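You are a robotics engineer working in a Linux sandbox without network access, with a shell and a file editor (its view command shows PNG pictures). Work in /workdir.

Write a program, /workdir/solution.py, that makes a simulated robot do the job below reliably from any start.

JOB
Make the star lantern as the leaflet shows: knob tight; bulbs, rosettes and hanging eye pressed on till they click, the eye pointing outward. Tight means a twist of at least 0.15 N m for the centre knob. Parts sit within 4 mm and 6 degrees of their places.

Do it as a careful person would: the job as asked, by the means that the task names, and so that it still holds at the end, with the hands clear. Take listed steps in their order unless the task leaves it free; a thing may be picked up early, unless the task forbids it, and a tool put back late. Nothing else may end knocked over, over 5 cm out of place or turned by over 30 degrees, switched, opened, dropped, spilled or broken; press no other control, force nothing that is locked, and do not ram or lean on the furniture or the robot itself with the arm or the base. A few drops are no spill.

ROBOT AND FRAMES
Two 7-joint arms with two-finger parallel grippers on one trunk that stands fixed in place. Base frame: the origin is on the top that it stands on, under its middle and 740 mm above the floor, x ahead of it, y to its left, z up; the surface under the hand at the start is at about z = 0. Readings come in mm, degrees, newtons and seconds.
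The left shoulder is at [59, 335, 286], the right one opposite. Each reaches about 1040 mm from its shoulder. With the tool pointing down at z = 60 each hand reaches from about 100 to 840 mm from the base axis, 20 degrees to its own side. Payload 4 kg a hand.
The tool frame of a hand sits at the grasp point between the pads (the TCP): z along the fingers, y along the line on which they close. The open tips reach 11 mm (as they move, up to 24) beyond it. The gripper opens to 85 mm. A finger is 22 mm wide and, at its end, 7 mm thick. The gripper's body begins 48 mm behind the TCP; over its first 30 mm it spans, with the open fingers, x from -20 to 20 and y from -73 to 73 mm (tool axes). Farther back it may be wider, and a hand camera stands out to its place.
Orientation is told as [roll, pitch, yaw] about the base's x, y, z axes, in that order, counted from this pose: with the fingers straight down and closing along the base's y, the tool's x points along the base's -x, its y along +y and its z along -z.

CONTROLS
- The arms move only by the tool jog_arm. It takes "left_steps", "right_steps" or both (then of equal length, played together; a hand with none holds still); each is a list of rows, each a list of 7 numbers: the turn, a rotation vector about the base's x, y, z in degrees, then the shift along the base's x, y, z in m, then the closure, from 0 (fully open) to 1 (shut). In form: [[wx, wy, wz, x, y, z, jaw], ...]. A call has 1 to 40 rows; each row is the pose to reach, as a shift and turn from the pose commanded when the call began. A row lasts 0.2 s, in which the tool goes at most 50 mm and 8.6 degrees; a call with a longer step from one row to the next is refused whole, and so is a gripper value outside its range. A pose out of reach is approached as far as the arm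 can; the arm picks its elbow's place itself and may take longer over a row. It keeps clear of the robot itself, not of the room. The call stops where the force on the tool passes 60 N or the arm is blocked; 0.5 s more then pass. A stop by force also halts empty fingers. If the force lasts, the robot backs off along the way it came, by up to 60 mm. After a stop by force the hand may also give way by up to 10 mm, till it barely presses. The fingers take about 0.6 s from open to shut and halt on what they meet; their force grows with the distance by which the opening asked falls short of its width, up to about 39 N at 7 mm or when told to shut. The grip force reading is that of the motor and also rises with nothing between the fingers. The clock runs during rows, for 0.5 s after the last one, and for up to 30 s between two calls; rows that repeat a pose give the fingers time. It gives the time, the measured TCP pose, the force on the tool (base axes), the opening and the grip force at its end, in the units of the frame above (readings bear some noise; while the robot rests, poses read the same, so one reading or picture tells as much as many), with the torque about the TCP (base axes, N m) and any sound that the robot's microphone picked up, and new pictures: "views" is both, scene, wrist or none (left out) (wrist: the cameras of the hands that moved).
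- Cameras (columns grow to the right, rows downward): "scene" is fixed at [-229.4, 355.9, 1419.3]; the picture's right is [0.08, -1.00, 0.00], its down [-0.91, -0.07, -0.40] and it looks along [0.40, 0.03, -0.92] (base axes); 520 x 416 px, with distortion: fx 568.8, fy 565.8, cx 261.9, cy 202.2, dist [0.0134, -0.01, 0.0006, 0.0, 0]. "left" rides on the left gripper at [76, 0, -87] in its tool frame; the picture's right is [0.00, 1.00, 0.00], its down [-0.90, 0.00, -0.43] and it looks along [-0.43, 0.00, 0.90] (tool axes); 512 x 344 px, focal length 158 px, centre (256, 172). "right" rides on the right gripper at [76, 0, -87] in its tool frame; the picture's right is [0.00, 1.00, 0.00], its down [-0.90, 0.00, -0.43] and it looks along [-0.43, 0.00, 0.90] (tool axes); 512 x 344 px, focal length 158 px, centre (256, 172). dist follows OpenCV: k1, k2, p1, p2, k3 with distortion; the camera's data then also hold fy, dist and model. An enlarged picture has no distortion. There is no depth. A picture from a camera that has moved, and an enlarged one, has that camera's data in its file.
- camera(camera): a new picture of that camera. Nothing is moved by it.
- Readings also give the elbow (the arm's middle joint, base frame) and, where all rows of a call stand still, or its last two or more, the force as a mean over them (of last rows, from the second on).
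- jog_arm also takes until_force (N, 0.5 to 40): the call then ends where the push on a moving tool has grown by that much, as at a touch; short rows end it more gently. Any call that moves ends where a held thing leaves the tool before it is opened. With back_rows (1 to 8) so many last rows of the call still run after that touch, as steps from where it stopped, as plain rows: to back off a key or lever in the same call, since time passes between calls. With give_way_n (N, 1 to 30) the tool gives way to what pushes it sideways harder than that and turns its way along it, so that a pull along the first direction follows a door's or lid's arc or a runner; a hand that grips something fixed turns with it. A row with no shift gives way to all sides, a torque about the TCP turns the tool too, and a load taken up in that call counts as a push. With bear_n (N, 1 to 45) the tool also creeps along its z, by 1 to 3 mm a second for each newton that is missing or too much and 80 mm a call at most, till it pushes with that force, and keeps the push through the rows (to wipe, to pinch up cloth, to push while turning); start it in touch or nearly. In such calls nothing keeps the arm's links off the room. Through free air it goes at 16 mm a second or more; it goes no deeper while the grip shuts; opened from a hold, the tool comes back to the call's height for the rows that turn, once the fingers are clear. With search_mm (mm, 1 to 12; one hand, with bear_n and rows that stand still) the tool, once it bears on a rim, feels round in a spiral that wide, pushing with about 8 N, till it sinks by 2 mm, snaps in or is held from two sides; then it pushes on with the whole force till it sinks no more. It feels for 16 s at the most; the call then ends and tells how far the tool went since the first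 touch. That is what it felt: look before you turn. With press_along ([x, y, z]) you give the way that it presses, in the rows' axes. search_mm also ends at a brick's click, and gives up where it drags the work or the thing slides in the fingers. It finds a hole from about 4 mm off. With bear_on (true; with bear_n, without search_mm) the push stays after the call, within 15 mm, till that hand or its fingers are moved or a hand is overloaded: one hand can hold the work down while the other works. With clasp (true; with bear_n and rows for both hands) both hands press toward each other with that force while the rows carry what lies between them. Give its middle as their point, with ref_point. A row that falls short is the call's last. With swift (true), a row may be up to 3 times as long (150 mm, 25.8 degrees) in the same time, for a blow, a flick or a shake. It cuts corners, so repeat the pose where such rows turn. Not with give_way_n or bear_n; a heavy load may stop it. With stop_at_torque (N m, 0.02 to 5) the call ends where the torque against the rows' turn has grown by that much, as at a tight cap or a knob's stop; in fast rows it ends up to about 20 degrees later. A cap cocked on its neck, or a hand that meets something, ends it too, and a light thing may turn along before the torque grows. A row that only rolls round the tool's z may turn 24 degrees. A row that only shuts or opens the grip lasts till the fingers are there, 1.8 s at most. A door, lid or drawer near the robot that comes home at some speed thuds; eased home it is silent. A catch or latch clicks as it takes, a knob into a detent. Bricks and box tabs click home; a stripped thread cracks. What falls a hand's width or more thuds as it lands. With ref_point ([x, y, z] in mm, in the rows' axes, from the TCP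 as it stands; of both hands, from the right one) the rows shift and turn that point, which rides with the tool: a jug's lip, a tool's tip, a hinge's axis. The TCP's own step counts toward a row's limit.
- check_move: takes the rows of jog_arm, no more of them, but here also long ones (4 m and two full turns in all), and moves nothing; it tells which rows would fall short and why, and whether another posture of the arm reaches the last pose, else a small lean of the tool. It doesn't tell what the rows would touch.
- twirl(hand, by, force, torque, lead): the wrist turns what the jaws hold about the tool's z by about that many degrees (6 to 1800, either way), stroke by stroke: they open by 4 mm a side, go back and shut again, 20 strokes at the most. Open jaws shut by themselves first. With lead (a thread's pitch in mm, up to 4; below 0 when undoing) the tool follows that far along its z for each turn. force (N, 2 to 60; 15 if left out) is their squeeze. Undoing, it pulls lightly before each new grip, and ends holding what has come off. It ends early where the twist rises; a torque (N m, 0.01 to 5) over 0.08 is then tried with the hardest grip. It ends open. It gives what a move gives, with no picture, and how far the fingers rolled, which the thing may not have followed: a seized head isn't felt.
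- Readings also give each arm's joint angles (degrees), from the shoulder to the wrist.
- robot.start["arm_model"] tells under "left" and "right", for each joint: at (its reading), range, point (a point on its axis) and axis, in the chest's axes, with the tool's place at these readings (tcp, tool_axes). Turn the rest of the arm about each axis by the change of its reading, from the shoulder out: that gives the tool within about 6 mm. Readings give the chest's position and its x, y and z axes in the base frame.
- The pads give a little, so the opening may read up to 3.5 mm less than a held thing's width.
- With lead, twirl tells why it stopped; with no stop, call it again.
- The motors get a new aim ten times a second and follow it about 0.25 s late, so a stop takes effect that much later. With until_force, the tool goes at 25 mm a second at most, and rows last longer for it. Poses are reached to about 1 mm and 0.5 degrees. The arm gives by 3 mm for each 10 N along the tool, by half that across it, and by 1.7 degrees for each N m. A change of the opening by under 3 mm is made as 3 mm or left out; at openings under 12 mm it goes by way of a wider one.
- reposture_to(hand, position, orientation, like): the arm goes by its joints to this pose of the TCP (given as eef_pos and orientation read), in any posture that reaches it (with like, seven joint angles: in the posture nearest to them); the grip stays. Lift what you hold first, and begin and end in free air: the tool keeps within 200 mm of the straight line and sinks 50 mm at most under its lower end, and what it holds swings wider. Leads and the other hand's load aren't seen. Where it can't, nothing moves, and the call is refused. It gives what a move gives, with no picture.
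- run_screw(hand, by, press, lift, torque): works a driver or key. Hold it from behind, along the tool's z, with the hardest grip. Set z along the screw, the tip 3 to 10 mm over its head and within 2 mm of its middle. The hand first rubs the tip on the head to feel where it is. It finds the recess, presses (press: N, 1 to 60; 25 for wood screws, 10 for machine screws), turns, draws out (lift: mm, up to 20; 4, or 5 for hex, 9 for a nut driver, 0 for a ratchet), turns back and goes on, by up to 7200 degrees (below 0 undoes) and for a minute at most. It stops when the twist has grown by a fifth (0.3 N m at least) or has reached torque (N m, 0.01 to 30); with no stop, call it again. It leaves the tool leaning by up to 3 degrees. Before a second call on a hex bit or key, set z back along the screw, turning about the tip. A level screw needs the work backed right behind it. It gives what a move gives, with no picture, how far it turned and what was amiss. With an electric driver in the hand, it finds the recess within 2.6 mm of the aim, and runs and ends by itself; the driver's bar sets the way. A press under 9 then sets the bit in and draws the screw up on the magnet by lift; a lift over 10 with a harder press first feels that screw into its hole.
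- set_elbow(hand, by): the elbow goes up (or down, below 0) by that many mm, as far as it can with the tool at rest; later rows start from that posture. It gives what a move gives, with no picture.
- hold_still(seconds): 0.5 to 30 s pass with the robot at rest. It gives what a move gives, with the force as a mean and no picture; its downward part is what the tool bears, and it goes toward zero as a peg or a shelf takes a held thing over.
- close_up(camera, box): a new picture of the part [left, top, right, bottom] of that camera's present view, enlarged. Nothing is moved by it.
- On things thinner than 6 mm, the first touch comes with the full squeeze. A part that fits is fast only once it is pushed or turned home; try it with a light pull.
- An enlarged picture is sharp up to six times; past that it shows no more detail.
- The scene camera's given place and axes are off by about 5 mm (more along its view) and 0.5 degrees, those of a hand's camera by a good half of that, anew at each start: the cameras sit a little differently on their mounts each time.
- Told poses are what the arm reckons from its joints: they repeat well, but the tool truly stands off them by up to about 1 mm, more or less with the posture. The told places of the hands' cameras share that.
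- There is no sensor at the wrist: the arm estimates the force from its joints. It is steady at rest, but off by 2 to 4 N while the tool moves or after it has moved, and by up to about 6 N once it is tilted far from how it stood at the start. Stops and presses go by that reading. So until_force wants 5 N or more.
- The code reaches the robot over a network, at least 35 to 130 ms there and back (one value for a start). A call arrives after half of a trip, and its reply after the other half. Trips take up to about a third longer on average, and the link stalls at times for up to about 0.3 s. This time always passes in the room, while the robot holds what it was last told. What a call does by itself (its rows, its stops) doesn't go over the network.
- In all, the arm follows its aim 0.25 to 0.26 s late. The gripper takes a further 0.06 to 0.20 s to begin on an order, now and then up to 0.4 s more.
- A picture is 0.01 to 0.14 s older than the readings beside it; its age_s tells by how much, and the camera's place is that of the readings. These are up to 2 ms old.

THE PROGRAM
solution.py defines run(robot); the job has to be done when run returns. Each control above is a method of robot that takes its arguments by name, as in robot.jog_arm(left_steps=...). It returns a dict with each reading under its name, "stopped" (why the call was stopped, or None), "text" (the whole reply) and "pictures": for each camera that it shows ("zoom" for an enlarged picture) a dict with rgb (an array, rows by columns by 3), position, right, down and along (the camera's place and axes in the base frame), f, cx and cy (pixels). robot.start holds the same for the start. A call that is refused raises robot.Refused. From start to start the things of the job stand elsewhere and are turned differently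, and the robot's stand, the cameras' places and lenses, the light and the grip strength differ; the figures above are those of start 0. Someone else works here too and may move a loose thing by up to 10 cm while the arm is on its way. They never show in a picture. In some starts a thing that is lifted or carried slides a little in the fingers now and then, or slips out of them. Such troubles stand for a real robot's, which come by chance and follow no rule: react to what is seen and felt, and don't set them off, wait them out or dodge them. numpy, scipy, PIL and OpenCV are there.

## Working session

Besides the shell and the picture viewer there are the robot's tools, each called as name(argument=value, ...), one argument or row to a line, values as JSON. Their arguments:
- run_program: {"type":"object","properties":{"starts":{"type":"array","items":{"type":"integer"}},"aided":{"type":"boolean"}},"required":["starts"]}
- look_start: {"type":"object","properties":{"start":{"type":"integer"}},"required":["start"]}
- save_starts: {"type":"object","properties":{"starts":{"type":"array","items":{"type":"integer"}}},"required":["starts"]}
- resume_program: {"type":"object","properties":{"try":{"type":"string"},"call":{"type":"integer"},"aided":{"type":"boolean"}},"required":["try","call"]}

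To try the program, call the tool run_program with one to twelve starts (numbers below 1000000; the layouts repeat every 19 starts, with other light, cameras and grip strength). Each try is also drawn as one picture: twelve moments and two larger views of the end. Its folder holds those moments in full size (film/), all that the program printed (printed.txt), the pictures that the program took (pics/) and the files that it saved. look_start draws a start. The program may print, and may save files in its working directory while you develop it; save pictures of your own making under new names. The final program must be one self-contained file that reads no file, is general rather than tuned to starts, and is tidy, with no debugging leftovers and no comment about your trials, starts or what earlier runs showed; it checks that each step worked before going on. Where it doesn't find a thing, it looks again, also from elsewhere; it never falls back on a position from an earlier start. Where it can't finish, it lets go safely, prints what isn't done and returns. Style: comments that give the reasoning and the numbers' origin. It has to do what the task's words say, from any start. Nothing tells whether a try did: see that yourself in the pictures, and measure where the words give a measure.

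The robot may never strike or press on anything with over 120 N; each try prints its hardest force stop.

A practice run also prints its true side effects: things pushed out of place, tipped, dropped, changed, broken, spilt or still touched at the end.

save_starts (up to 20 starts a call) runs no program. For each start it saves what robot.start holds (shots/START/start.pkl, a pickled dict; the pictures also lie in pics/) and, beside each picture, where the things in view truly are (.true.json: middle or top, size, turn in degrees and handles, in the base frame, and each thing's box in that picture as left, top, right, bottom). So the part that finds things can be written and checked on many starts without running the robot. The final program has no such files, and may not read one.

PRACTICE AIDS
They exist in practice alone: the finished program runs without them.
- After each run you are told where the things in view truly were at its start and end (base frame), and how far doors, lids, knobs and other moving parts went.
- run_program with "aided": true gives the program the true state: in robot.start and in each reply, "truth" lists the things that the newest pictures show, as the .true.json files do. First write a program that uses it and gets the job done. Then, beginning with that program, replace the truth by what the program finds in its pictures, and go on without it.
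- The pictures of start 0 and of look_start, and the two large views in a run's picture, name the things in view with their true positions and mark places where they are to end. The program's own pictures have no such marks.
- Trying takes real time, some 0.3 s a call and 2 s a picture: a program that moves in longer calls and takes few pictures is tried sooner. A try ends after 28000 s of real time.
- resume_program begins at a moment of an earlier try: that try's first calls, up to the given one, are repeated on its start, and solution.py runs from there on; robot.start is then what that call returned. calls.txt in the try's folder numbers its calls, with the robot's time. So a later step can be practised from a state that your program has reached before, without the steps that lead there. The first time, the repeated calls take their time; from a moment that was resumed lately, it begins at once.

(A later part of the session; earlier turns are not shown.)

```bash
cd /workdir && cat src/e_hand* src/f_table*
```

```text
# ---------------------------------------------------------------------------------------------
# The hands
# ---------------------------------------------------------------------------------------------

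# The tool with its fingers straight down at yaw 0.
DOWN = np.diag([-1.0, 1.0, -1.0, 1.0])
FULL_OPENING = 85.0
# At this lean of the tool its camera looks straight down.
CAMERA_LEAN = 25.0
# How far the elbow may be swung from upright, about the line from shoulder to wrist.
SWIVELS = np.array([0.0, 20.0, -20.0, 40.0, -40.0])


def spin(axis, radians):
    """The matrices that turn by these angles about the y (1) or z (2) axis."""
    vectors = np.ravel(radians)[:, None] * np.eye(3)[axis]
    return Rotation.from_rotvec(vectors).as_matrix().reshape(*np.shape(radians), 3, 3)


def roll_bend_roll(turns):
    """The angles about z, y and z again that make up these rotation matrices."""
    return np.degrees(np.stack([np.arctan2(turns[..., 1, 2], turns[..., 0, 2]),
                                np.arccos(np.clip(turns[..., 2, 2], -1, 1)),
                                np.arctan2(turns[..., 2, 1], -turns[..., 2, 0])], -1))


def tool_at(position, yaw, lean=0.0):
    """A tool pose. The camera is on the side opposite to `yaw`; lean > 0 tips that side up."""
    return shift(*position) @ turn(z=yaw) @ turn(y=lean) @ DOWN


def straight(start, goal, step, swing):
    """Poses from start to goal, at most `step` mm and `swing` degrees apart."""
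    way, spin = goal[:3, 3] - start[:3, 3], rotation_vector(goal @ inverse(start))
    count = max(1, math.ceil(length(way) / step), math.ceil(length(spin) / swing))
    poses = []
    for part in np.arange(1, count + 1) / count:
        pose = turn(*spin * part) @ start
        pose[:3, 3] = start[:3, 3] + way * part
        poses.append(pose)
    return poses


class Hand:
    def __init__(self, robot, side):
        self.robot, self.side = robot, side
        self.jaw = 0.0
        self.mount = np.eye(4)
        self.parked = False
        self.shunned = []
        self.clicked = False
        self.note(robot.start)
        self.aim, self.trust = self.pose, 3
        self.lens = robot.start["pictures"][side]
        first = View(self.lens, self.mount, np.ones(3), self.fingers())
        self.camera, self.gains = inverse(self.pose) @ first.told, table_gains(first)
        model = robot.start["arm_model"][side]
        points, axes = np.array(model["point"]), np.array(model["axis"])
        self.shoulder = points[1] + robot.start["chest position"]
        links = np.diff([points[1], points[3], points[5], model["tcp"]], axis=0)
        self.upper, self.fore, self.wrist = np.linalg.norm(links, axis=1)
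        self.limits = np.array(model["range"])[:, 1]
        # The two arms count their rolling joints in opposite senses.
        self.senses = np.ones(7)
        self.senses[::2] = np.sign(dot(axes[::2], np.vstack([[0, 0, 1], links])))

    def note(self, reply):
        self.reply = reply
        self.clicked |= "heard: snap" in reply["text"]
        self.pose = shift(*reply[self.side + "_eef_pos"])
        angles = Rotation.from_euler("xyz", reply[self.side + "_orientation"], degrees=True)
        self.pose[:3, :3] = angles.as_matrix() @ DOWN[:3, :3]
        self.force = np.array(reply[self.side + "_force"], float)
        self.width = float(reply[self.side + "_gripper_width"])
        self.joints = np.array(reply[self.side + "_joint angles"], float)
        return reply

    def rows(self, poses):
        return [[*map(float, rotation_vector(pose @ inverse(self.aim))),
                 *map(float, (pose[:3, 3] - self.aim[:3, 3]) / 1000), self.jaw] for pose in poses]

    def resync(self):
        self.aim, self.trust = self.pose, 0

    def play(self, poses, **options):
        """Runs through the poses, one a row."""
        for first in range(0, len(poses), 40):
            batch = poses[first:first + 40]
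            reply = self.note(self.robot.jog_arm(**{self.side + "_steps": self.rows(batch)}, **options))
            self.aim = batch[-1]
            if reply["stopped"] or "bear_n" in options:
                self.resync()
                return reply
        # The tool stops some 0.3 mm off its aim, by chance. Correcting each such error would double
        # it, so the aim is only drawn toward the readings by an average over the last few.
        off = inverse(self.aim) @ self.pose
        error = np.concatenate([off[:3, 3], rotation_vector(off)])
        if np.abs(error).max() > 2.5:
            self.resync()
        else:
            self.aim = self.aim @ nudge(error / min(self.trust + 1.5, 7))
            self.trust += 1
        return reply

    def move(self, *goals, step=40.0, swing=8.0, rest=0, **options):
        poses, start = [], self.aim
        for goal in goals:
            poses += straight(start, goal, step, swing)
            start = goal
        return self.play(poses + [start] * rest, **options)

    def follow(self, way, step):
        """Goes along closely spaced poses, skipping as many of them as a row's length allows."""
        marks = [self.aim]
        for pose, following in zip(way, way[1:]):
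            if len(straight(marks[-1], following, step, 8.0)) > 1:
                marks.append(pose)
        return self.move(*marks[1:], way[-1], step=step)

    def can_follow(self, poses):
        return "fall short" not in self.robot.check_move(**{self.side + "_steps": self.rows(poses)})["text"]

    def set_opening(self, width):
        """The fingers follow during the next move."""
        self.jaw = float(np.clip(1 - width / FULL_OPENING, 0, 1))

    def open_to(self, width):
        self.set_opening(width)
        return self.play([self.aim])

    def descend(self, goal, step):
        """False if something is in the way. A jolt can pass for a touch, so the first stop doesn't count."""
        for _ in range(2):
            self.move(goal, step=step, rest=1, until_force=8)
            if self.pose[2, 3] < goal[2, 3] + 2.5:
                return True
        return False

    def rise(self):
        return self.move(shift(z=35) @ self.aim, step=12, rest=1)

    def twirl(self, angle):
        """Screws on what is between the fingers, with its lead of 1 mm. Gives the angle that they rolled."""
        reply = self.note(self.robot.twirl(hand=self.side, by=angle, lead=1.0))
        self.resync()
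        return reply["fingers rolled"]

    def press(self, force, rows=4, **options):
        """Pushes straight down, however the tool leans."""
        return self.play([self.aim] * rows, bear_n=force, press_along=[0, 0, -1], **options)

    def station(self, bearing, distance, twist, height):
        """A pose from which the camera looks straight down; the angles count outward."""
        outward = math.copysign(1, self.shoulder[1])
        x, y, _ = self.shoulder + carry(turn(z=bearing * outward), [distance, 0, 0])
        return tool_at((x, y, height), (bearing + twist) * outward + 180, CAMERA_LEAN)

    def pose_at(self, joints):
        """The tool's pose for these joint angles, to about a centimetre."""
        pose = shift(*self.shoulder)
        for k, link in enumerate((self.upper, self.fore, self.wrist)):
            roll, bend = (joints * self.senses)[2 * k:2 * k + 2]
            pose = pose @ turn(z=roll) @ turn(y=bend) @ shift(z=link)
        return pose @ turn(z=joints[6] * self.senses[6] + 180)

    def postures(self, poses):
        """Joint angles for each of the poses and SWIVELS (last index but one), and their strains.

        A strain is 0 for an easy posture, 1 and over for one that the arm can't be trusted to reach.
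        """
        poses = poses[..., None, :, :]
        line = poses[..., :3, 3] - self.wrist * poses[..., :3, 2] - self.shoulder
        span = np.linalg.norm(line, axis=-1)
        elbow = np.arccos(np.clip((span ** 2 - self.upper ** 2 - self.fore ** 2) / (2 * self.upper * self.fore), -1, 1))
        raised = np.arctan2(self.fore * np.sin(elbow), self.upper + self.fore * np.cos(elbow))
        upper_arm = (spin(2, np.arctan2(line[..., 1], line[..., 0])) @ spin(1, np.arccos(line[..., 2] / span))
                     @ spin(2, np.radians(SWIVELS)) @ spin(1, -raised))
        wrist = np.swapaxes(upper_arm @ spin(1, elbow), -1, -2) @ (poses[..., :3, :3] * [-1, -1, 1])
        shoulder, wrist = roll_bend_roll(upper_arm), roll_bend_roll(wrist)
        # Bending the other way gives the same turn; the upper arm does so rather than roll over.
        shoulder = np.where(np.abs(shoulder[..., 2:]) > 90, wrap(shoulder * [1, -1, 1] + [180, 0, 180]), shoulder)
        joints = np.insert(np.concatenate([shoulder, wrist], -1), 3, np.degrees(elbow), -1)
        near_limit = (1 - (self.limits - np.abs(joints) - 5) / 20).max(-1)
        stretched = (span + 60 - self.upper - self.fore) / 50
        # Rather than straighten its wrist or bend it outward, the arm swings its elbow down, which
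        # might then strike something.
        wrist_out = np.maximum(1 - wrist[..., 1] / 25, (np.abs(wrist[..., 0]) - 75) / 40)
        # An upright elbow and a last joint near its middle make for short ways between poses.
        awkward = (SWIVELS / 100) ** 2 + np.abs(joints[..., 6]) / 1500
        return joints * self.senses, np.maximum(np.maximum(near_limit, stretched), wrist_out).clip(0) + awkward

    def strain(self, poses):
        return self.postures(poses)[1].min(-1)

    def swing_to(self, goal, joints):
        """Goes to the pose by the joints, which unlike rows can't wind the arm against its stops."""
        angles = Rotation.from_matrix(goal[:3, :3] @ DOWN[:3, :3]).as_euler("xyz", degrees=True)
        reply = self.note(self.robot.reposture_to(hand=self.side, position=goal[:3, 3].tolist(),
                                                  orientation=angles.tolist(), like=joints.tolist()))
        self.aim, self.trust = (self.pose, 0) if reply["stopped"] else (goal, 3)
        return reply

    def fingers(self):
        return [carry(self.pose, body) for body in finger_bodies(self.width)]

    def look(self, point=None, span=None, hidden=()):
        """A picture; with a point, enlarged so that `span` mm round it fill its height."""
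        height, width = self.lens["rgb"].shape[:2]
        if point is None:
            picture = self.robot.camera(camera=self.side)["pictures"][self.side]
        else:
            seen = carry(inverse(self.pose @ self.camera @ self.mount), point)
            scale = self.lens["f"] / max(seen[2], 1.0)
            box = np.array([width, height]) / np.clip(height / (span * scale), 1.05, 6.0)
            middle = np.array([self.lens["cx"], self.lens["cy"]]) + seen[:2] * scale
            corner = np.clip(middle - box / 2, 0, [width, height] - box)
            edges = [int(v) for v in (*corner, *(corner + box))]
            picture = self.robot.close_up(camera=self.side, box=edges)["pictures"]["zoom"]
        return View(picture, self.mount, self.gains, [*hidden, *self.fingers()])


# ---------------------------------------------------------------------------------------------
# The map of the table
# ---------------------------------------------------------------------------------------------

class Table:
    """How high things stand on the table, on a grid whose first index runs along x."""

    CELL = 2.0
    CORNER = np.array([-100.0, -1000.0])
    # Heights are rounded up to these: fine where the lantern's layers lie, coarse above.
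    LEVELS = np.array([8, 17, 21, 24, 30, 50, 75, 100, 125, 150, 180, 210, 240, 270, 900.0])
    # No loose part is higher than PART, and other small things stay under LOW. The highest things
    # on the table are the leaflets, tent cards whose fronts rise by SLOPE.
    PART, LOW, TALL, WALL, SLOPE = 24, 50, 270, 900, 1.82

    def __init__(self):
        cells = np.moveaxis(np.indices((550, 1050)), 0, -1)
        self.points = np.dstack([self.CORNER + cells * self.CELL, np.zeros(cells.shape[:2])])
        self.bare = np.zeros(cells.shape[:2], bool)
        self.foreign = np.zeros_like(self.bare)
        self.tall = np.zeros(self.bare.shape)
        self.distances = None
        self.stack([])

    def cell(self, points):
        cells = np.round((np.asarray(points)[..., :2] - self.CORNER) / self.CELL).astype(int)
        return tuple(np.moveaxis(np.clip(cells, 0, np.array(self.bare.shape) - 1), -1, 0))

    def disc(self, point, radius):
        return np.hypot(self.points[..., 0] - point[0], self.points[..., 1] - point[1]) < radius

    def is_open(self, point):
        """What seems to lie within a tall thing is a picture on a leaflet, or a part of the robot."""
        return self.tall[self.cell(point)] < 30

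    def distance_to(self, cells):
        return cv2.distanceTransform((~cells).astype(np.uint8), cv2.DIST_L2, 5).clip(0, 1000) * self.CELL

    def flatten(self, view, steepest):
        """Each cell's pixel, and whether it is in sight within that angle from straight down."""
        in_camera = carry(view.inward, self.points)
        pixels = view.to_pixels(in_camera)
        blind = cv2.dilate(view.blind, np.ones((13, 13), np.uint8))
        return pixels, (self.disc(view.eye[:3, 3], view.eye[2, 3] * math.tan(math.radians(steepest)))
                        & (in_camera[..., 2] > 20) & (sample(blind, pixels) == 0)
                        & (pixels > 0).all(-1) & (pixels < np.array(view.size[::-1]) - 1).all(-1))

    def draw(self, views, frame, parts, posts):
        """Makes the map from views of all sides: a cell is bare if any of them shows the table there."""
        bare = self.disc(frame[:3, 3], 180)
        for view in views:
            pixels, seen = self.flatten(view, 62)
            bare |= seen & (sample(view.masks["table"].astype(np.uint8), pixels) > 0)
        patches, _ = ndimage.label(ndimage.binary_opening(ndimage.binary_closing(bare)))
        self.bare = patches == patches[self.cell(frame[:3, 3])]
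        rows, columns = (np.flatnonzero(self.bare.sum(axis) > 50) for axis in (1, 0))
        top = np.zeros_like(bare)
        top[rows[0] + 3:rows[-1] - 3, columns[0] + 3:columns[-1] - 3] = True
        self.foreign = ~self.bare
        for point, size in parts:
            self.foreign &= ~self.disc(point, size / 2 + 12)
        # What a disc of 45 mm fits into is no small thing, and may be tall and overhang by 20 mm.
        inside = self.distance_to(self.distance_to(~(top & self.foreign)) > 45)
        self.tall = np.where((inside < 65) | (self.distance_to(top) > 70), self.TALL, 0.0)
        self.slope_leaflet(inside < 45, frame)
        self.tall[rows[-1]:] = self.WALL
        for point in posts:
            self.tall[self.disc(point, 54)] = self.WALL

    def slope_leaflet(self, large, frame):
        """The large thing behind the frame is the leaflet; the hands need the room over its foot."""
        x, y = self.points[:, 0, 0], self.points[0, :, 1]
        fronts = x[(large & (x[:, None] > frame[0, 3])).argmax(0)]
        level = np.abs(fronts - np.median(fronts[np.abs(y - frame[1, 3]) < 100])) < 20
        level &= (np.abs(y - frame[1, 3]) < 300) & (fronts > frame[0, 3])
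        if level.sum() * self.CELL > 250:
            behind = x[:, None] - np.polyval(np.polyfit(y[level], fronts[level], 1), y)
            leaflet = ndimage.binary_dilation(level, iterations=35) & (behind > -30)
            self.tall[leaflet] = np.minimum(self.tall, self.SLOPE * np.maximum(behind + 3, 0))[leaflet]

    def renew(self, view, frame, ignored):
        """A view from close above replaces what was known; the bodies in `ignored` count as table."""
        pixels, seen = self.flatten(view, 40)
        margin = 2 * round(4 * view.f / view.eye[2, 3]) + 1
        skipped = cv2.dilate(view.silhouette(ignored), np.ones((margin, margin), np.uint8))
        self.bare[seen] = sample((~view.masks["solid"]).astype(np.uint8) | skipped, pixels)[seen] > 0
        self.bare |= self.disc(frame[:3, 3], 150)
        # The wooden things, frame and rack, are no higher than the parts.
        self.foreign &= self.distance_to(seen & (sample(view.masks["wood"].astype(np.uint8), pixels) > 0)) > 10

    def stack(self, bodies):
        """Works out the room round all that is on the map, and round these bodies."""
        heights = np.maximum(self.tall, ~self.bare * np.where(self.foreign, self.LOW, self.PART))
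        for corners in bodies:
            footprint = np.zeros(self.bare.shape, np.uint8)
            fill_hull(footprint, ((corners[:, :2] - self.CORNER) / self.CELL)[:, ::-1], 1)
            heights[footprint > 0] = np.maximum(heights[footprint > 0], corners[:, 2].max() - 0.3)
        self.distances = np.array([self.distance_to(heights > below) for below in (0, *self.LEVELS[:-1])])

    def intrusion(self, poses, balls):
        """0 if all balls have the gap they wish for, 1 if one touches something, more if it is inside."""
        centres = balls[:, :3] @ np.swapaxes(poses[..., :3, :3], -1, -2) + poses[..., None, :3, 3]
        beside = np.moveaxis(self.distances[(slice(None), *self.cell(centres))], 0, -1)
        gaps = np.hypot(beside, np.maximum(centres[..., 2:] - self.LEVELS, 0)).min(-1)
        # The finger tips alone may come right down to the table top.
        gaps = np.minimum(gaps, centres[..., 2] + np.where(balls[:, 4] > 4, 0, balls[:, 4])) - balls[:, 3]
        return np.maximum(1 - gaps / balls[:, 4], 0).max(-1)

    def free_spots(self, radius):
        """Places 40 mm apart with bare table within that radius or, failing that, those with the most.

        They are well out from the robot's posts and well short of the leaflets.
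        """
        spots, room = self.points[::20, ::20], self.distances[0, ::20, ::20]
        room = room * (spots[..., 0] > 180) * (spots[..., 0] < 600)
        return spots[room >= min(radius, np.sort(room, None)[-6])]
```

```bash
cd /workdir && cat src/g_parts* src/h_plan*
```

```text
# ---------------------------------------------------------------------------------------------
# The parts, and finding them in a picture
# ---------------------------------------------------------------------------------------------

@dataclass
class Pinch:
    point: tuple  # what the pads close on, from a level pose under the middle of the lying part
    yaw: float    # 0 to close across the part, 90 along it
    width: float  # of the part there
    depth: float  # how far the pads may reach below the point
    behind: bool = False  # the part is wider further along, so the tool mustn't lean over it
    all_round: bool = False  # the fingers can come from below as well, when the part has fallen over


@dataclass(eq=False)
class Kind:
    name: str
    shape: list        # in its colours
    lying: np.ndarray  # its pose on the table, from a level pose under its middle
    size: float        # across, on the table
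    turns: int         # in how many ways it is the same, turned about its own z
    pinches: list      # it is set in with the first; the others get it out of a tight place
    mouth: float       # how high over its seat it first meets socket, post or peg
    rest: float        # how high over its seat it rests before it is pressed or screwed home
    lean: float = 36   # how far the tool may lean while it is set in
    clicks: bool = False  # it is a push fit
    gilt: bool = False    # it has a border in the frame's colour

    @property
    def upright(self):
        return self.lying[2, 2] > 0.5

    @property
    def solid(self):
        """The shape as seen against the bare table; only a bulb's two ends need their colours."""
        return dyed("solid", bodies_of(self.shape)) if self.upright else self.shape

    @cached_property
    def corners(self):
        return np.vstack(bodies_of(self.shape))

    def before(self, background):
        """The shape as seen before these bodies: a gilt border shows only where the table is behind it."""
        return dyed(None, background) + self.solid if self.gilt else self.shape

    def middle(self, pose):
        return carry(pose, (self.corners.min(0) + self.corners.max(0)) / 2)

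    def tilt(self, pose):
        """How far the pose is from the way in which the part normally lies."""
        return abs(math.degrees(math.acos(np.clip(pose[2, 2], -1, 1)) - math.acos(self.lying[2, 2])))

    def lies_flat(self, pose):
        return self.tilt(pose) < 12 and abs(self.middle(pose)[2] - self.middle(self.lying)[2]) < 4

    def variants(self, pose):
        return np.array([pose @ turn(z=360 * k / self.turns) for k in range(self.turns)])

    def jaws(self, pinch):
        """The pinch as a pose in the part's frame, with the closing line along y."""
        return inverse(self.lying) @ shift(*pinch.point) @ turn(z=pinch.yaw)

    def grips(self, pinch, fallen=False):
        """Tool poses in the part's frame. A leaning pad dips a corner, which is put at the pinch's depth."""
        pads = []
        for lean in (0, 20, -20, 35, -35) if self.upright else (0, 20, -20, 35, -35, 55):
            sine, cosine = abs(math.sin(math.radians(lean))), math.cos(math.radians(lean))
            from_side = min(11.0, 0.7 * pinch.depth / max(sine, 1e-6))
            pads.append((lean, math.copysign(11 - from_side, lean), (pinch.depth - from_side * sine) / cosine))
        if fallen and pinch.all_round:
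            pads += [(lean, 0, 4.5) for lean in range(45, 316, 15)]
        grips = [tool_at(pinch.point, pinch.yaw + yaw, lean) @ shift(aside, 0, from_tip - tip_reach(pinch.width))
                 for lean, aside, from_tip in pads for yaw in (0, 180)]
        return inverse(self.lying) @ np.array([grip for grip in grips if not pinch.behind or grip[0, 2] > -0.1])


def star_point(colour):
    """It is taken across its handle, along it, or by the plate's side corners."""
    pinches = [Pinch((6, 0, 16), 0, 12, 5.5), Pinch((16.6, 0, 16), 90, 38.2, 5.5),
               Pinch((-32.7, 0, 5), 0, 69.4, 3.8, all_round=True)]
    return Kind(colour + " point", dyed(colour, POINT), shift(x=-21), 136, 1, pinches, 12.9, 0, gilt=True)


YELLOW_POINT, RED_POINT, GREEN_POINT = (star_point(colour) for colour in ("yellow", "red", "green"))
# A bulb lies on its side and has to stand: the tool leans one way to take it, the other to set it in.
BULB = Kind("bulb", dyed("green", STEM) + dyed("white", GLASS), shift(-5, 0, 8.5) @ turn(y=90), 37, 24,
            [Pinch((8.5, 0, 8.5), 0, 16.9, 7), Pinch((-18, 0, 7.5), 0, 7.7, 6, behind=True),
             Pinch((0, 0, 8), 90, 36.2, 6.5)], 13.0, 1.2, lean=56, clicks=True)
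CENTRE_FLOWER = Kind("flower", dyed("pink", FLOWER), shift(), 75, 10,
                     [Pinch((0, 0, 9.5), 0, 37, 4.2), Pinch((0, 0, 3), 0, 73, 1.8, all_round=True)], 23.0, 0)
# The knob is set on with an upright tool, which can turn it straight away.
CENTRE_KNOB = Kind("knob", dyed("gold", KNOB), shift(), 27, 24,
                   [Pinch((0, 0, 7), 0, 26.9, 4.5, all_round=True)], 10.0, 7.2, lean=1)
WHITE_ROSETTE = Kind("rosette", dyed("white", ROSETTE), shift(), 39, 24,
                     [Pinch((0, 0, 8), 0, 38, 5.7, all_round=True)], 9.1, 1.1, clicks=True)
HANGING_EYE = Kind("eye", dyed("blue", EYE), shift(x=-12), 43, 1,
                   [Pinch((-15, 0, 8), 0, 18.1, 5.8, all_round=True),
                    Pinch((0, 0, 4.5), 90, 42.4, 3.3, all_round=True)], 9.1, 1.1, clicks=True)

# The leaflet's steps: each part with its seat on the frame. The flower shows a notch to the yellow point.
STEPS = [(kind, turn(z=angle) @ shift(60.8, 0, 7.9)) for kind, angle in
         [(YELLOW_POINT, 0), (RED_POINT, 72), (RED_POINT, -72), (GREEN_POINT, 144), (GREEN_POINT, -144)]]
STEPS += [(BULB, turn(z=angle) @ shift(60.8, 0, 20.8)) for angle in (0, 72, -72, 144, -144)]
STEPS += [(CENTRE_FLOWER, turn(z=18) @ shift(z=16.7)), (CENTRE_KNOB, shift(z=30))]
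STEPS += [(WHITE_ROSETTE, turn(z=angle) @ shift(148, 0, 7.9)) for angle in (36, -36, 108, -108, 180)]
STEPS += [(HANGING_EYE, shift(167.2, 0, 7.7))]
KINDS = list(dict.fromkeys(kind for kind, _ in STEPS))


def locate(view, kind, point, radius):
    """The part's pose near that point of the table, whichever way it is turned, and the match's score."""
    headings = np.arange(0, 360 / kind.turns if kind.upright else 360, 15)
    return match(view, kind.solid, [flat_pose(*point[:2], yaw) @ kind.lying for yaw in headings], radius)


def fit_any_way_up(views, kind, middle):
    """The pose of a part that is seen from several sides round that point, and the share that fits."""
    pivot, centred = shift(*middle), shift(*-kind.middle(np.eye(4)))

    def cover(attitude):
        return sum(match(view, kind.solid, [pivot @ attitude @ centred], 4)[1] for view in views)

    def fit(attitude):
        # Each posture puts its camera off by a millimetre or so, hence two more numbers for each view.
        x, share = fit_outlines(
            views, kind.solid,
            lambda x: [shift(*x[6 + 2 * k:8 + 2 * k]) @ view.inward @ pivot @ nudge(x) @ attitude @ centred
                       for k, view in enumerate(views)],
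            [4, 4, 4, 15, 15, 15] + [1, 1] * len(views), (7, 5, 3, 2, 1.2))
        return pivot @ nudge(x) @ attitude @ centred, share

    def merit(pose, share):
        """Outlines hardly tell top from bottom, but parts mostly land upright, and on the table."""
        return share - kind.tilt(pose) / 3000 - 0.12 * (abs(carry(pose, kind.corners)[:, 2].min() - 0.5) > 3)

    fits = []
    for tilt in (0, 30, 60, 90, 135, 180):
        yaws = range(0, 360, 20) if tilt % 180 or kind.turns == 1 else [0]
        rolls = range(0, 360, 90) if tilt % 180 and kind.turns == 1 else [0]
        attitudes = [turn(z=yaw) @ turn(y=tilt) @ turn(z=roll) for yaw in yaws for roll in rolls]
        fits += map(fit, sorted(attitudes, key=cover)[-2:])
    return max(fits, key=lambda found: merit(*found))


def sightings(view, kind):
    """The middles and scores of the picture's patches that have the part's size, shape and colour."""
    lying = moved(kind.lying, kind.shape)
    places = []
    # Gloss breaks up a patch of colour, and a solid patch merges with a neighbour's: try both sorts.
    for colour in dict.fromkeys(colour for colour, _ in [*dyed("solid", [None]), *lying]):
        bodies = [corners for own, corners in lying if colour in (own, "solid")]
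        patches = ndimage.binary_closing(view.masks[colour] & (view.blind == 0)).astype(np.uint8)
        _, labels, stats, middles = cv2.connectedComponentsWithStats(patches)
        for label in np.flatnonzero(stats[1:, cv2.CC_STAT_AREA] >= 8) + 1:
            point = view.at_height(middles[label], 8)
            if length(point[:2] - view.eye[:2, 3]) > 1.5 * view.eye[2, 3]:
                continue
            due = view.silhouette(corners + [*point[:2], 0] for corners in bodies).sum()
            if (0.2 * due < stats[label, cv2.CC_STAT_AREA] < 1.6 * due
                    and any(view.masks[own][labels == label].any() for own in dict(lying))
                    and all(length(point - other) > kind.size / 4 for other in places)):
                places.append(point)
    found = []
    for point in places:
        pose, score = locate(view, kind, point, kind.size / 2.5)
        inside = view.silhouette(bodies_of(moved(pose, kind.shape))) > 0
        # Holes, gilt and gloss leave about half of a part's face in its colour.
        if score > 0.25 and view.masks[kind.shape[-1][0]][inside].sum() > 0.3 * inside.sum():
            found.append((kind.middle(pose), score))
    return found


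# ---------------------------------------------------------------------------------------------
# Choosing hand, grip and way
# ---------------------------------------------------------------------------------------------

# The fingers come down this much wider than a part, and let go of it by as much.
SPREAD = 9.0
# Setting a part down and taking it anew costs as much as a pose halfway to the arm's limits.
RELAY_COST = 1.4


@dataclass
class Plan:
    cost: float
    hand: Hand
    start: np.ndarray  # the part on the table; of a round part, the turn that suits the hand
    pinch: Pinch
    grip: np.ndarray   # the tool in the part's frame
    goal: np.ndarray   # the part on its seat, or on the spot from which it is taken anew
    direct: bool


def lean_of(poses):
    return np.degrees(np.arccos(np.clip(-poses[..., 2, 2], -1, 1)))


def effort(table, hand, poses, balls):
    """The cost of tool poses: 0 if easy and clear, 4 at the limit of the arm or of the room."""
    cost = sum(bad + 3 * bad ** 2 for bad in (hand.strain(poses), table.intrusion(poses, balls)))
    for pose in hand.shunned:
        near = np.linalg.norm(poses[..., :3, 3] - pose[:3, 3], axis=-1) < 80
        cost = cost + 20 * (near & ((poses[..., :3, :3] * pose[:3, :3]).sum((-1, -2)) > 2.9))
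    return cost


def grip_costs(table, hand, poses, grips, width):
    """The cost of each grip (last index) with the part at each of the poses."""
    tools = poses[..., None, :, :] @ grips
    return effort(table, hand, tools, hand_balls(width + SPREAD)) + (lean_of(tools) / 100) ** 2


def spots_for(table, kind, near):
    """Poses in which the part could be laid on the table; the index runs over spots, then headings."""
    spots = table.free_spots(kind.size / 2 + 30)
    spots = spots[np.argsort(np.linalg.norm(spots[:, :2] - near[:2], axis=1))][:120:2]
    turned = np.array([turn(z=yaw) @ kind.lying for yaw in range(0, 360, 30)])
    return np.array([shift(*spot) @ turned for spot in spots])


def resting_places(table, hand, kind, pinch, grips, near):
    """Poses in which the part could be let go of on a free spot, and the cost of each with each grip.

    A part that is held the wrong way up is let go of tipped, as little as the hand allows; from
    up to 45 degrees it falls back on its base.
    """
    spots, jaws = spots_for(table, kind, near), kind.jaws(pinch)
    spots = spots[::len(spots) // 15 + 1]
    poses, costs = [], []
    for tilt in range(-180, 180, 20) if pinch.all_round else [0]:
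        tipped = jaws @ turn(y=tilt) @ inverse(jaws)
        poses.append(shift(z=-carry(kind.lying @ tipped, kind.corners)[:, 2].min()) @ spots @ tipped)
        costs.append(grip_costs(table, hand, shift(z=3) @ poses[-1], grips, pinch.width)
                     + abs(tilt) / 50 + 2.8 * (abs(tilt) > 45) + np.linspace(0, 0.5, len(spots))[:, None, None])
    return np.reshape(poses, (-1, 4, 4)), np.reshape(costs, (-1, len(grips)))


def rescue_plan(table, hands, kind, pose):
    """The cheapest way to take a part that has fallen over, or on to something, and lay it on a free spot."""
    starts, plans = kind.variants(pose), []
    for hand, (number, pinch) in itertools.product(hands, enumerate(kind.pinches)):
        grips = kind.grips(pinch, fallen=True)
        # With the closing line aslant, one finger would come down on the part rather than beside it.
        aslant = (starts @ kind.jaws(pinch))[:, 2, 1, None]
        taking = grip_costs(table, hand, starts, grips, pinch.width) + 8 * aslant ** 2 + 0.6 * number
        # Getting it out comes first; on a free spot there is room to turn it over.
        taking += 6 * table.intrusion(starts[:, None] @ grips, hand_balls(pinch.width + SPREAD)) ** 2
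        fair = np.flatnonzero(taking.min(0) < taking.min() + 4)
        goals, laying = resting_places(table, hand, kind, pinch, grips[fair], pose[:3, 3])
        total = laying + taking.min(0)[fair]
        goal, grip = np.unravel_index(total.argmin(), total.shape)
        plans.append(Plan(total.min(), hand, starts[taking[:, fair[grip]].argmin()], pinch, grips[fair[grip]],
                          goals[goal], False))
    return min(plans, key=lambda plan: plan.cost)


def rim_in_sight(hand, tools, frame):
    """The share of the frame's rim that is in the camera's picture, and beside the gripper there."""
    cameras = tools @ hand.camera
    rim = carry(frame, lathe([(148, 8)]))
    x, y, z = np.moveaxis((rim - cameras[..., None, :3, 3]) @ cameras[..., :3, :3], -1, 0)
    return ((np.abs(x) < 1.6 * z) & (y > -z) & (y < 0.45 * np.abs(x))).mean(-1)


def choose_plan(table, hands, kind, pose, frame, seat):
    """The cheapest way to bring the part from its pose to its seat, if need be by way of a free spot."""
    def costs(hand, poses, pinch=kind.pinches[0]):
        return grip_costs(table, hand, poses, kind.grips(pinch), pinch.width)

    def cheapest(hand, pinch, goals, ending, direct):
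        # Other things being equal, the hand that is out keeps working.
        taking = costs(hand, starts, pinch) + 0.15 * hand.parked
        total = taking.min(0) + ending
        best = np.unravel_index(total.argmin(), total.shape)
        return Plan(total[best], hand, starts[taking[:, best[-1]].argmin()], pinch, kind.grips(pinch)[best[-1]],
                    goals[best[:-1]], direct)

    starts, seats = kind.variants(pose) if kind.upright else pose[None], kind.variants(frame @ seat)
    tools = seats[:, None] @ kind.grips(kind.pinches[0])
    lean = lean_of(tools)
    # From over the seat the camera has to see a fifth of the rim, to measure the frame.
    setting = {hand: costs(hand, seats) + (lean / 110) ** 2 + 99 * (lean > kind.lean)
               + 6 * np.maximum(1 - rim_in_sight(hand, shift(z=30) @ tools, frame) / 0.2, 0) for hand in hands}
    plans = [cheapest(hand, kind.pinches[0], seats, setting[hand], True) for hand in hands]
    if min(plan.cost for plan in plans) > RELAY_COST:
        spots = spots_for(table, kind, (pose[:3, 3] + seats[0, :3, 3]) / 2)
        onward = np.min([(costs(hand, spots) + setting[hand].min(0)).min(-1) for hand in hands], 0)
        if len(starts) > 1:
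            # A round part can be taken anew in any turn.
            onward[:] = onward.min(1, keepdims=True)
        onward += RELAY_COST + np.linspace(0, 0.3, len(spots))[:, None]
        plans += [cheapest(hand, pinch, spots, costs(hand, spots, pinch) + onward[..., None] + 0.6 * number, False)
                  for hand in hands for number, pinch in enumerate(kind.pinches)]
    return min(plans, key=lambda plan: plan.cost)


def freeing_slide(table, frame, kind, pose, slid):
    """The slide of the frame that best makes room for the fingers round a part beside it; or None.

    `slid` is the sum of the earlier slides: the frame stays within 45 mm of its place.
    """
    corners = carry(pose, kind.corners)
    foot = corners[corners[:, 2] < corners[:, 2].min() + 3].mean(0)
    if foot[2] > 7 or length(foot[:2] - frame[:2, 3]) > 180 + kind.size / 2:
        return None
    slides = np.vstack([np.zeros(3), lathe([(7, 0), (14, 0), (21, 0), (28, 0)], sides=18)])
    # On the map, a slide of the frame is the opposite slide of the part.
    shifts = np.array([shift(*-slide) for slide in slides])
    costs = np.full(len(slides), 9.0)
    for number, pinch in enumerate(kind.pinches):
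        tools = (kind.variants(pose)[::2, None] @ kind.grips(pinch, fallen=True)).reshape(-1, 4, 4)
        tools = tools[(lean_of(tools) < 25) & (np.abs(tools[:, 2, 1]) < 0.3)]
        tight = table.intrusion(shifts[:, None] @ tools, hand_balls(pinch.width + SPREAD + 6))
        costs = np.minimum(costs, tight.min(1, initial=9) + 0.3 * number)
    room = table.distances[0][table.cell(foot - slides)]
    rims = carry(frame, lathe([(158, 0)], sides=72)) + slides[:, None]
    costs += (5 * (~table.bare[table.cell(rims)]).mean(1) + np.linalg.norm(slides, axis=1) / 100 - room.clip(0, 25) / 25
              + 9 * ((room < min(room[0], 12)) | (np.linalg.norm(slid + slides, axis=1) > 45)))
    return slides[costs.argmin()] if costs.min() < costs[0] - 0.25 else None


def viewpoints(hand, point, distance, lean):
    """Tool poses, one every 30 degrees round, with the point in the middle of the camera's picture."""
    tools = [tool_at((0, 0, 0), yaw, lean) for yaw in range(0, 360, 30)]
    return np.array([shift(*point - carry(tool @ hand.camera, [0, 0, distance])) @ tool for tool in tools])


def way_over(table, hand, goal, joints, balls):
    """Poses from above the hand to above the goal, as low as is safely clear of everything.

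    The tool turns as it would if the joints went straight to theirs, so that the wrist isn't wound
    against its stops. It goes on the arc that they would make, straight, or bowed the other way.
    """
    count = int(np.abs(joints - hand.joints).max() / 2) + 2
    arc = np.array([hand.pose_at(posture) for posture in np.linspace(hand.joints, joints, count)])
    arc[[0, -1]] = hand.aim, goal
    line = np.linspace(hand.aim[:3, 3], goal[:3, 3], count)
    floor = Table.LOW + 10 + (balls[:, 3] - arc[:, 2, :3] @ balls[:, :3].T).max()
    choices = []
    for bow, sloping, rise in itertools.product((1, 0, -1), (False, True), (0, 40, 80, 130, 180, 240)):
        way = arc.copy()
        way[:, :3, 3] = line + bow * (arc[:, :3, 3] - line)
        way[:, 2, 3] = np.maximum(line[:, 2] if sloping else line[:, 2].max(), floor + rise)
        cost = 2 * hand.strain(way).max() ** 2 + 8 * table.intrusion(way, balls).max() ** 2
        choices.append((cost + rise / 150 + 0.3 * sloping + 0.1 * (1 - bow), way))
    return min(choices, key=lambda choice: choice[0])[1]
```

```bash
cd /workdir && cat src/i_work*
```

```text
# ---------------------------------------------------------------------------------------------
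# Moving about and keeping track of things
# ---------------------------------------------------------------------------------------------

# Camera stations as bearing, distance and twist from a shoulder. Between them they see round the
# fingers and the robot's posts. The first is out of the other arm's way, and the idle hand waits there.
STATIONS = [(55, 390, 0), (20, 390, 75), (20, 390, -100), (-30, 400, 0)]
CLOSER_STATIONS = [(25, 560, 0), (-10, 520, 60), (-10, 480, -90), (-45, 520, 0), (-45, 360, -90), (30, 330, 90)]
SURVEY_HEIGHT = Table.TALL + 20


@dataclass
class Load:
    hand: Hand
    kind: Kind
    pinch: Pinch
    width: float      # the opening as it read when the fingers had closed
    held: np.ndarray  # the part in the tool's frame

    @property
    def slipped(self):
        return abs(self.hand.width - self.width) > 3

    @property
    def pose(self):
        return self.hand.pose @ self.held

    @property
    def bodies(self):
        return bodies_of(moved(self.pose, self.kind.shape))


class Workplace:
    """The two hands and what is known of the table, the frame and the loose parts."""

    def __init__(self, robot):
        self.robot = robot
        self.hands = [Hand(robot, "left"), Hand(robot, "right")]
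        self.table = Table()
        self.frame = None
        self.mounted = []
        self.loose = {kind: [] for kind in KINDS}
        # The kinds of which a part has been dropped or knocked, and so may lie any way up.
        self.upset = set()
        self.load = None

    def lantern(self):
        """The frame with all that is on it so far."""
        return FRAME + [piece for kind, seat in self.mounted for piece in moved(seat, kind.shape)]

    def lantern_outline(self):
        """The lantern as seen against the table; only the tab keeps its colour."""
        return FRAME[:1] + dyed("solid", bodies_of(self.lantern()[1:]))

    def lantern_bodies(self, seen_from):
        return bodies_of(moved(inverse(seen_from) @ self.frame, self.lantern()))

    def restack(self):
        self.table.stack(bodies_of(moved(levelled(self.frame), self.lantern())))

    def mislay(self, kind, point):
        """Notes that the part in work has been dropped or knocked about there."""
        self.upset.add(kind)
        self.loose[kind][:1] = [np.array([*point[:2], 10])]

    def check_load(self):
        if self.load and self.load.slipped:
            raise Setback("it slipped in the fingers")

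    def check_move(self, reply):
        self.check_load()
        if reply["stopped"]:
            raise Setback("the arm was stopped on its way")

    def swing_along(self, hand, way, joints):
        """Goes by the joints where rows can't; False if that is refused.

        The legs are short and a little higher than the way, because the tool may sag between their ends.
        """
        legs = math.ceil(np.abs(joints - hand.joints).max() / 90 + 0.01)
        for leg, posture in enumerate(np.linspace(hand.joints, joints, legs + 1)[1:], 1):
            try:
                self.check_move(hand.swing_to(shift(z=40) @ way[(len(way) - 1) * leg // legs], posture))
            except self.robot.Refused:
                return False
        return True

    def reach(self, hand, goal, opening=None):
        """Goes up, across and down to the goal; False if the arm can't."""
        balls, step = hand_balls(hand.width), 40
        if self.load and self.load.hand is hand:
            corners = carry(self.load.held, self.load.kind.corners)
            balls, step = np.vstack([balls, [(*corner, 0, 10) for corner in corners[::len(corners) // 30 + 1]]]), 25
        postures, strains = hand.postures(goal)
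        for joints in postures[strains.argsort()[:3]]:
            way = way_over(self.table, hand, goal, joints, balls)
            intrusions = self.table.intrusion(way, balls)
            if intrusions.max() > max(1, intrusions[0] + 0.1):
                continue
            hand.parked = False
            if way[0, 2, 3] > hand.aim[2, 3] + 2:
                self.check_move(hand.move(way[0], step=30))
            # An arm that can't go on down from the goal, or roll there, has been wound against its stops.
            spare = [shift(z=-30) @ goal @ turn(z=roll) for roll in (0, 50, -50)]
            if hand.can_follow([*way[::len(way) // 30 + 1], way[-1], goal, *spare]):
                self.check_move(hand.follow(way, step))
            elif not self.swing_along(hand, way, joints):
                continue
            if opening:
                hand.set_opening(opening)
            self.check_move(hand.move(goal, step=25, rest=1))
            if length(hand.pose[:3, 3] - goal[:3, 3]) < 4:
                return True
        return False

    def bring(self, hand, goal, opening):
        """Where the arm can't get to the goal as it stands, it may from the easy pose in front of it."""
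        hand.shunned.append(goal)
        if not (self.reach(hand, goal, opening)
                or self.reach(hand, hand.station(0, 350, 0, 160)) and self.reach(hand, goal, opening)):
            raise Setback("the arm couldn't reach")
        hand.shunned.pop()

    def park(self, hand):
        if not hand.parked:
            self.bring(hand, hand.station(*STATIONS[0], SURVEY_HEIGHT), FULL_OPENING)
            hand.parked = True

    def travel(self, hand, goal, opening=None):
        """Brings the hand to the goal, and the other out of its way."""
        for other in self.hands:
            if other is not hand:
                self.park(other)
        self.bring(hand, goal, opening)

    def go_over(self, point, distance, hands, earlier=(), angle=30):
        """Brings a camera over the point, if possible at that angle to the earlier views. Gives its hand."""
        choices = []
        for hand, lean in itertools.product(hands, (CAMERA_LEAN, 5, 45, -10, 60, -25)):
            poses = viewpoints(hand, point, distance, lean)
            cost = effort(self.table, hand, poses, hand_balls(FULL_OPENING))
            # The hand that can reach down there is likely to be the one that takes the part.
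            cost += abs(lean - CAMERA_LEAN) / 50 + 0.5 * hand.parked
            cost += 0.7 * min(hand.strain(viewpoints(hand, point, 130, 0)).min(), 1)
            for view in earlier:
                between = np.degrees(np.arccos(np.clip((poses @ hand.camera)[:, :3, 2] @ view.eye[:3, 2], -1, 1)))
                cost += 4 * np.maximum(1 - between / angle, 0)
            choices.append((cost.min(), hand, poses[cost.argmin()]))
        _, hand, pose = min(choices, key=lambda choice: choice[0])
        self.travel(hand, pose, None if self.load else FULL_OPENING)
        return hand

    def look_from(self, stations, height):
        """Views from those of the stations that have room for the hand."""
        views = []
        for hand in sorted(self.hands, key=lambda hand: hand.parked):
            for station in stations:
                goal = hand.station(*station, height)
                if effort(self.table, hand, goal, hand_balls(FULL_OPENING)) < 2:
                    self.travel(hand, goal, FULL_OPENING)
                    views.append(hand.look())
        return views

    def single_out(self, kind, view):
        """Makes such parts stand out in the view even where they lie on or beside the lantern."""
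        view.overlook(moved(self.frame, self.lantern()), dict(kind.shape))
        return view

    def first_survey(self):
        """Maps the table from above all that may stand on it."""
        for hand in self.hands:
            hand.move(at_height(hand.aim, SURVEY_HEIGHT))
        views = self.look_from(STATIONS, SURVEY_HEIGHT)
        self.frame, score = max((match(view, dyed("wood", WHEEL), [flat_pose(*view.eye[:2, 3], yaw)
                                                                   for yaw in range(0, 72, 9)], 500)
                                 for view in views), key=lambda found: found[1])
        if score < 0.35:
            raise Setback("the frame isn't in sight")
        parts = [(point, kind.size) for kind in KINDS for point in self.note_sightings(kind, views)]
        self.table.draw(views, self.frame, parts, [np.zeros(3), *(hand.shoulder for hand in self.hands)])
        self.restack()

    def note_sightings(self, kind, views):
        """Lists the likeliest places of such parts, three more than there are. Gives those without the three."""
        places = []
        for point, _ in sorted((seen for view in views for seen in sightings(view, kind)), key=lambda seen: -seen[1]):
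            if self.table.is_open(point) and all(length(point - other) > kind.size / 2 for other in places):
                places.append(point)
        missing = sum(own is kind for own, _ in STEPS[len(self.mounted):])
        self.loose[kind] = places[:missing + 3]
        return places[:missing]

    def fit_frame(self, view):
        """Measures the frame; False if it isn't where it was.

        Its height and tilt are fitted too: that takes up the arm's own errors in this posture.
        The rim fits however the frame is turned, so a poor fit is tried again from other headings.
        """
        def fit(guess):
            guess = levelled(guess)
            return fit_pose(view, self.lantern_outline(), guess, guess, (8, 8, 1.5, 0.4, 0.4, 4), (10, 5, 2.5, 1.2, 1))

        best, best_share = fit(self.frame)
        for yaw in (3, -3, 6, -6, 9, -9) if best_share < 0.97 else ():
            pose, share = fit(self.frame @ turn(z=yaw))
            if share > best_share + 0.02:
                best, best_share = pose, share
        if abs(heading(inverse(self.frame) @ best)) > 0.7:
            best, best_share = fit(best)
        if best_share > 0.6:
            self.frame = best
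        return best_share > 0.6

    def look_past_load(self, hand):
        return hand.look(hidden=self.load.bodies if self.load else ())

    def find_frame(self, hands, headings=range(-36, 37, 6)):
        """Seeks the frame from above, within reach of someone's push from where it last was. Gives the view."""
        views, last = [], self.frame
        for _ in range(3):
            views.append(self.look_past_load(self.go_over(last[:3, 3], 330, hands, views)))
            guesses = [levelled(last) @ turn(z=yaw) for yaw in headings]
            self.frame, _ = match(views[-1], self.lantern_outline(), guesses, 140)
            if self.fit_frame(views[-1]):
                self.table.renew(views[-1], self.frame, self.lantern_bodies(np.eye(4)))
                self.restack()
                return views[-1]
        self.frame = last
        raise Setback("the frame isn't in sight")

    def calibrate(self, hand):
        """Finds how the camera sits on the hand: seen from several sides, the frame must stay in one place."""
        line = self.frame[:3, 3] - hand.shoulder * [1, 1, 0]
        point = self.frame[:3, 3] + unit(line) * (np.clip(length(line), 380, 480) - length(line))
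        views = []
        for lean in (45, 0):
            poses = viewpoints(hand, point, 240, lean)
            costs = effort(self.table, hand, poses, hand_balls(FULL_OPENING))
            poses = poses[costs <= max(0.35, np.sort(costs)[4])]
            poses = poses[np.argsort(hand.postures(poses)[0][:, 0, 6] * (1 if lean else -1))]
            for goal in poses[[0, len(poses) // 2, -1]]:
                with contextlib.suppress(Setback):
                    self.travel(hand, goal)
                    views.append(hand.look())
        if len(views) < 4:
            raise Setback("the arm couldn't reach")
        frame = levelled(self.frame)
        # The mounts are told to be off by about 3 mm and 0.3 degrees.
        x, share = fit_outlines(
            views, self.lantern_outline(),
            lambda x: [inverse(view.told @ nudge(x[3:])) @ frame @ flat_pose(*x[:3]) for view in views],
            (8, 8, 4, 3, 3, 3, 0.4, 0.4, 0.4), (10, 6, 4, 2, 1, 1))
        if share < 0.7:
            raise Setback("the frame has moved")
        hand.mount, self.frame = nudge(x[3:]), frame @ flat_pose(*x[:3])

    def measure_lying(self, view, kind, guess):
        """The exact pose of a part that lies close to the guess, or None."""
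        pivot = shift(*kind.middle(guess))
        pose, share = fit_pose(view, kind.solid, guess, pivot, (6, 6, 0.01, 0.01, 0.01, 10), (7, 4, 2, 1.5))
        return pose if share > 0.5 else None

    def measure_fallen(self, view, kind, middle):
        """The pose of a part that may lie any way up and on anything, from this view and two more; or None."""
        views, middles = [view], [middle]
        for _ in range(2):
            hand = self.go_over(middle, 220, self.hands, views, 50)
            views.append(self.single_out(kind, hand.look(middle, kind.size + 80)))
            behind = views[-1].at_height(views[-1].project(middle), 10)
            middles.append(kind.middle(locate(views[-1], kind, behind, 40)[0]))
            middle = crossing(views, np.array(middles))
        pose, share = fit_any_way_up(views, kind, middle)
        return pose if share > 0.5 else None

    def identify(self, view, kind, place):
        """The pose of the part that this close view shows at that place, or None."""
        guess, score = locate(view, kind, place, 20)
        pose = self.measure_lying(view, kind, guess) if score > 0.55 else None
        if kind in self.upset and score > 0.3:
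            fallen = self.measure_fallen(view, kind, kind.middle(guess))
            if fallen is not None and (pose is None or not kind.lies_flat(fallen)):
                return fallen
        return pose

    def inspect(self, kind, point):
        """The pose of the part at or, if it has been moved or has rolled, near that point; or None."""
        views, around_it = [], 300 if kind in self.upset else 150
        for _ in range(2):
            hand = self.go_over(point, 260, self.hands, views)
            views.append(hand.look())
            if length(point[:2] - self.frame[:2, 3]) < 220:
                self.fit_frame(views[-1])
            self.single_out(kind, views[-1])
            others = [place for place, _ in sorted(sightings(views[-1], kind), key=lambda seen: -seen[1])
                      if 15 < length(place - point) < around_it and self.table.is_open(place)
                      and all(length(place - known) > 25 for known in self.loose[kind])]
            for place, view in [(place, hand.look(place, kind.size + 70)) for place in [point, *others[:2]]]:
                pose = self.identify(self.single_out(kind, view), kind, place)
                if pose is not None:
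                    ignored = bodies_of(moved(pose, kind.shape)) + self.lantern_bodies(np.eye(4))
                    self.table.renew(views[-1], self.frame, ignored)
                    self.restack()
                    return pose
        return None

    def find(self, kind):
        """The pose of a loose part of that kind: at the places noted, else after a new look all round."""
        for stations, height in (None, None), (STATIONS, SURVEY_HEIGHT), (CLOSER_STATIONS, 170):
            if stations:
                views = [self.find_frame(self.hands), *self.look_from(stations, height)]
                self.note_sightings(kind, [self.single_out(kind, view) for view in views])
            while self.loose[kind]:
                place = self.loose[kind].pop(0)
                pose = self.inspect(kind, place) if self.table.is_open(place) else None
                if pose is not None:
                    middle = kind.middle(pose)
                    self.loose[kind] = [middle] + [place for place in self.loose[kind] if length(place - middle) > 15]
                    return pose
        self.upset.add(kind)
        raise Setback("it isn't in sight")
```

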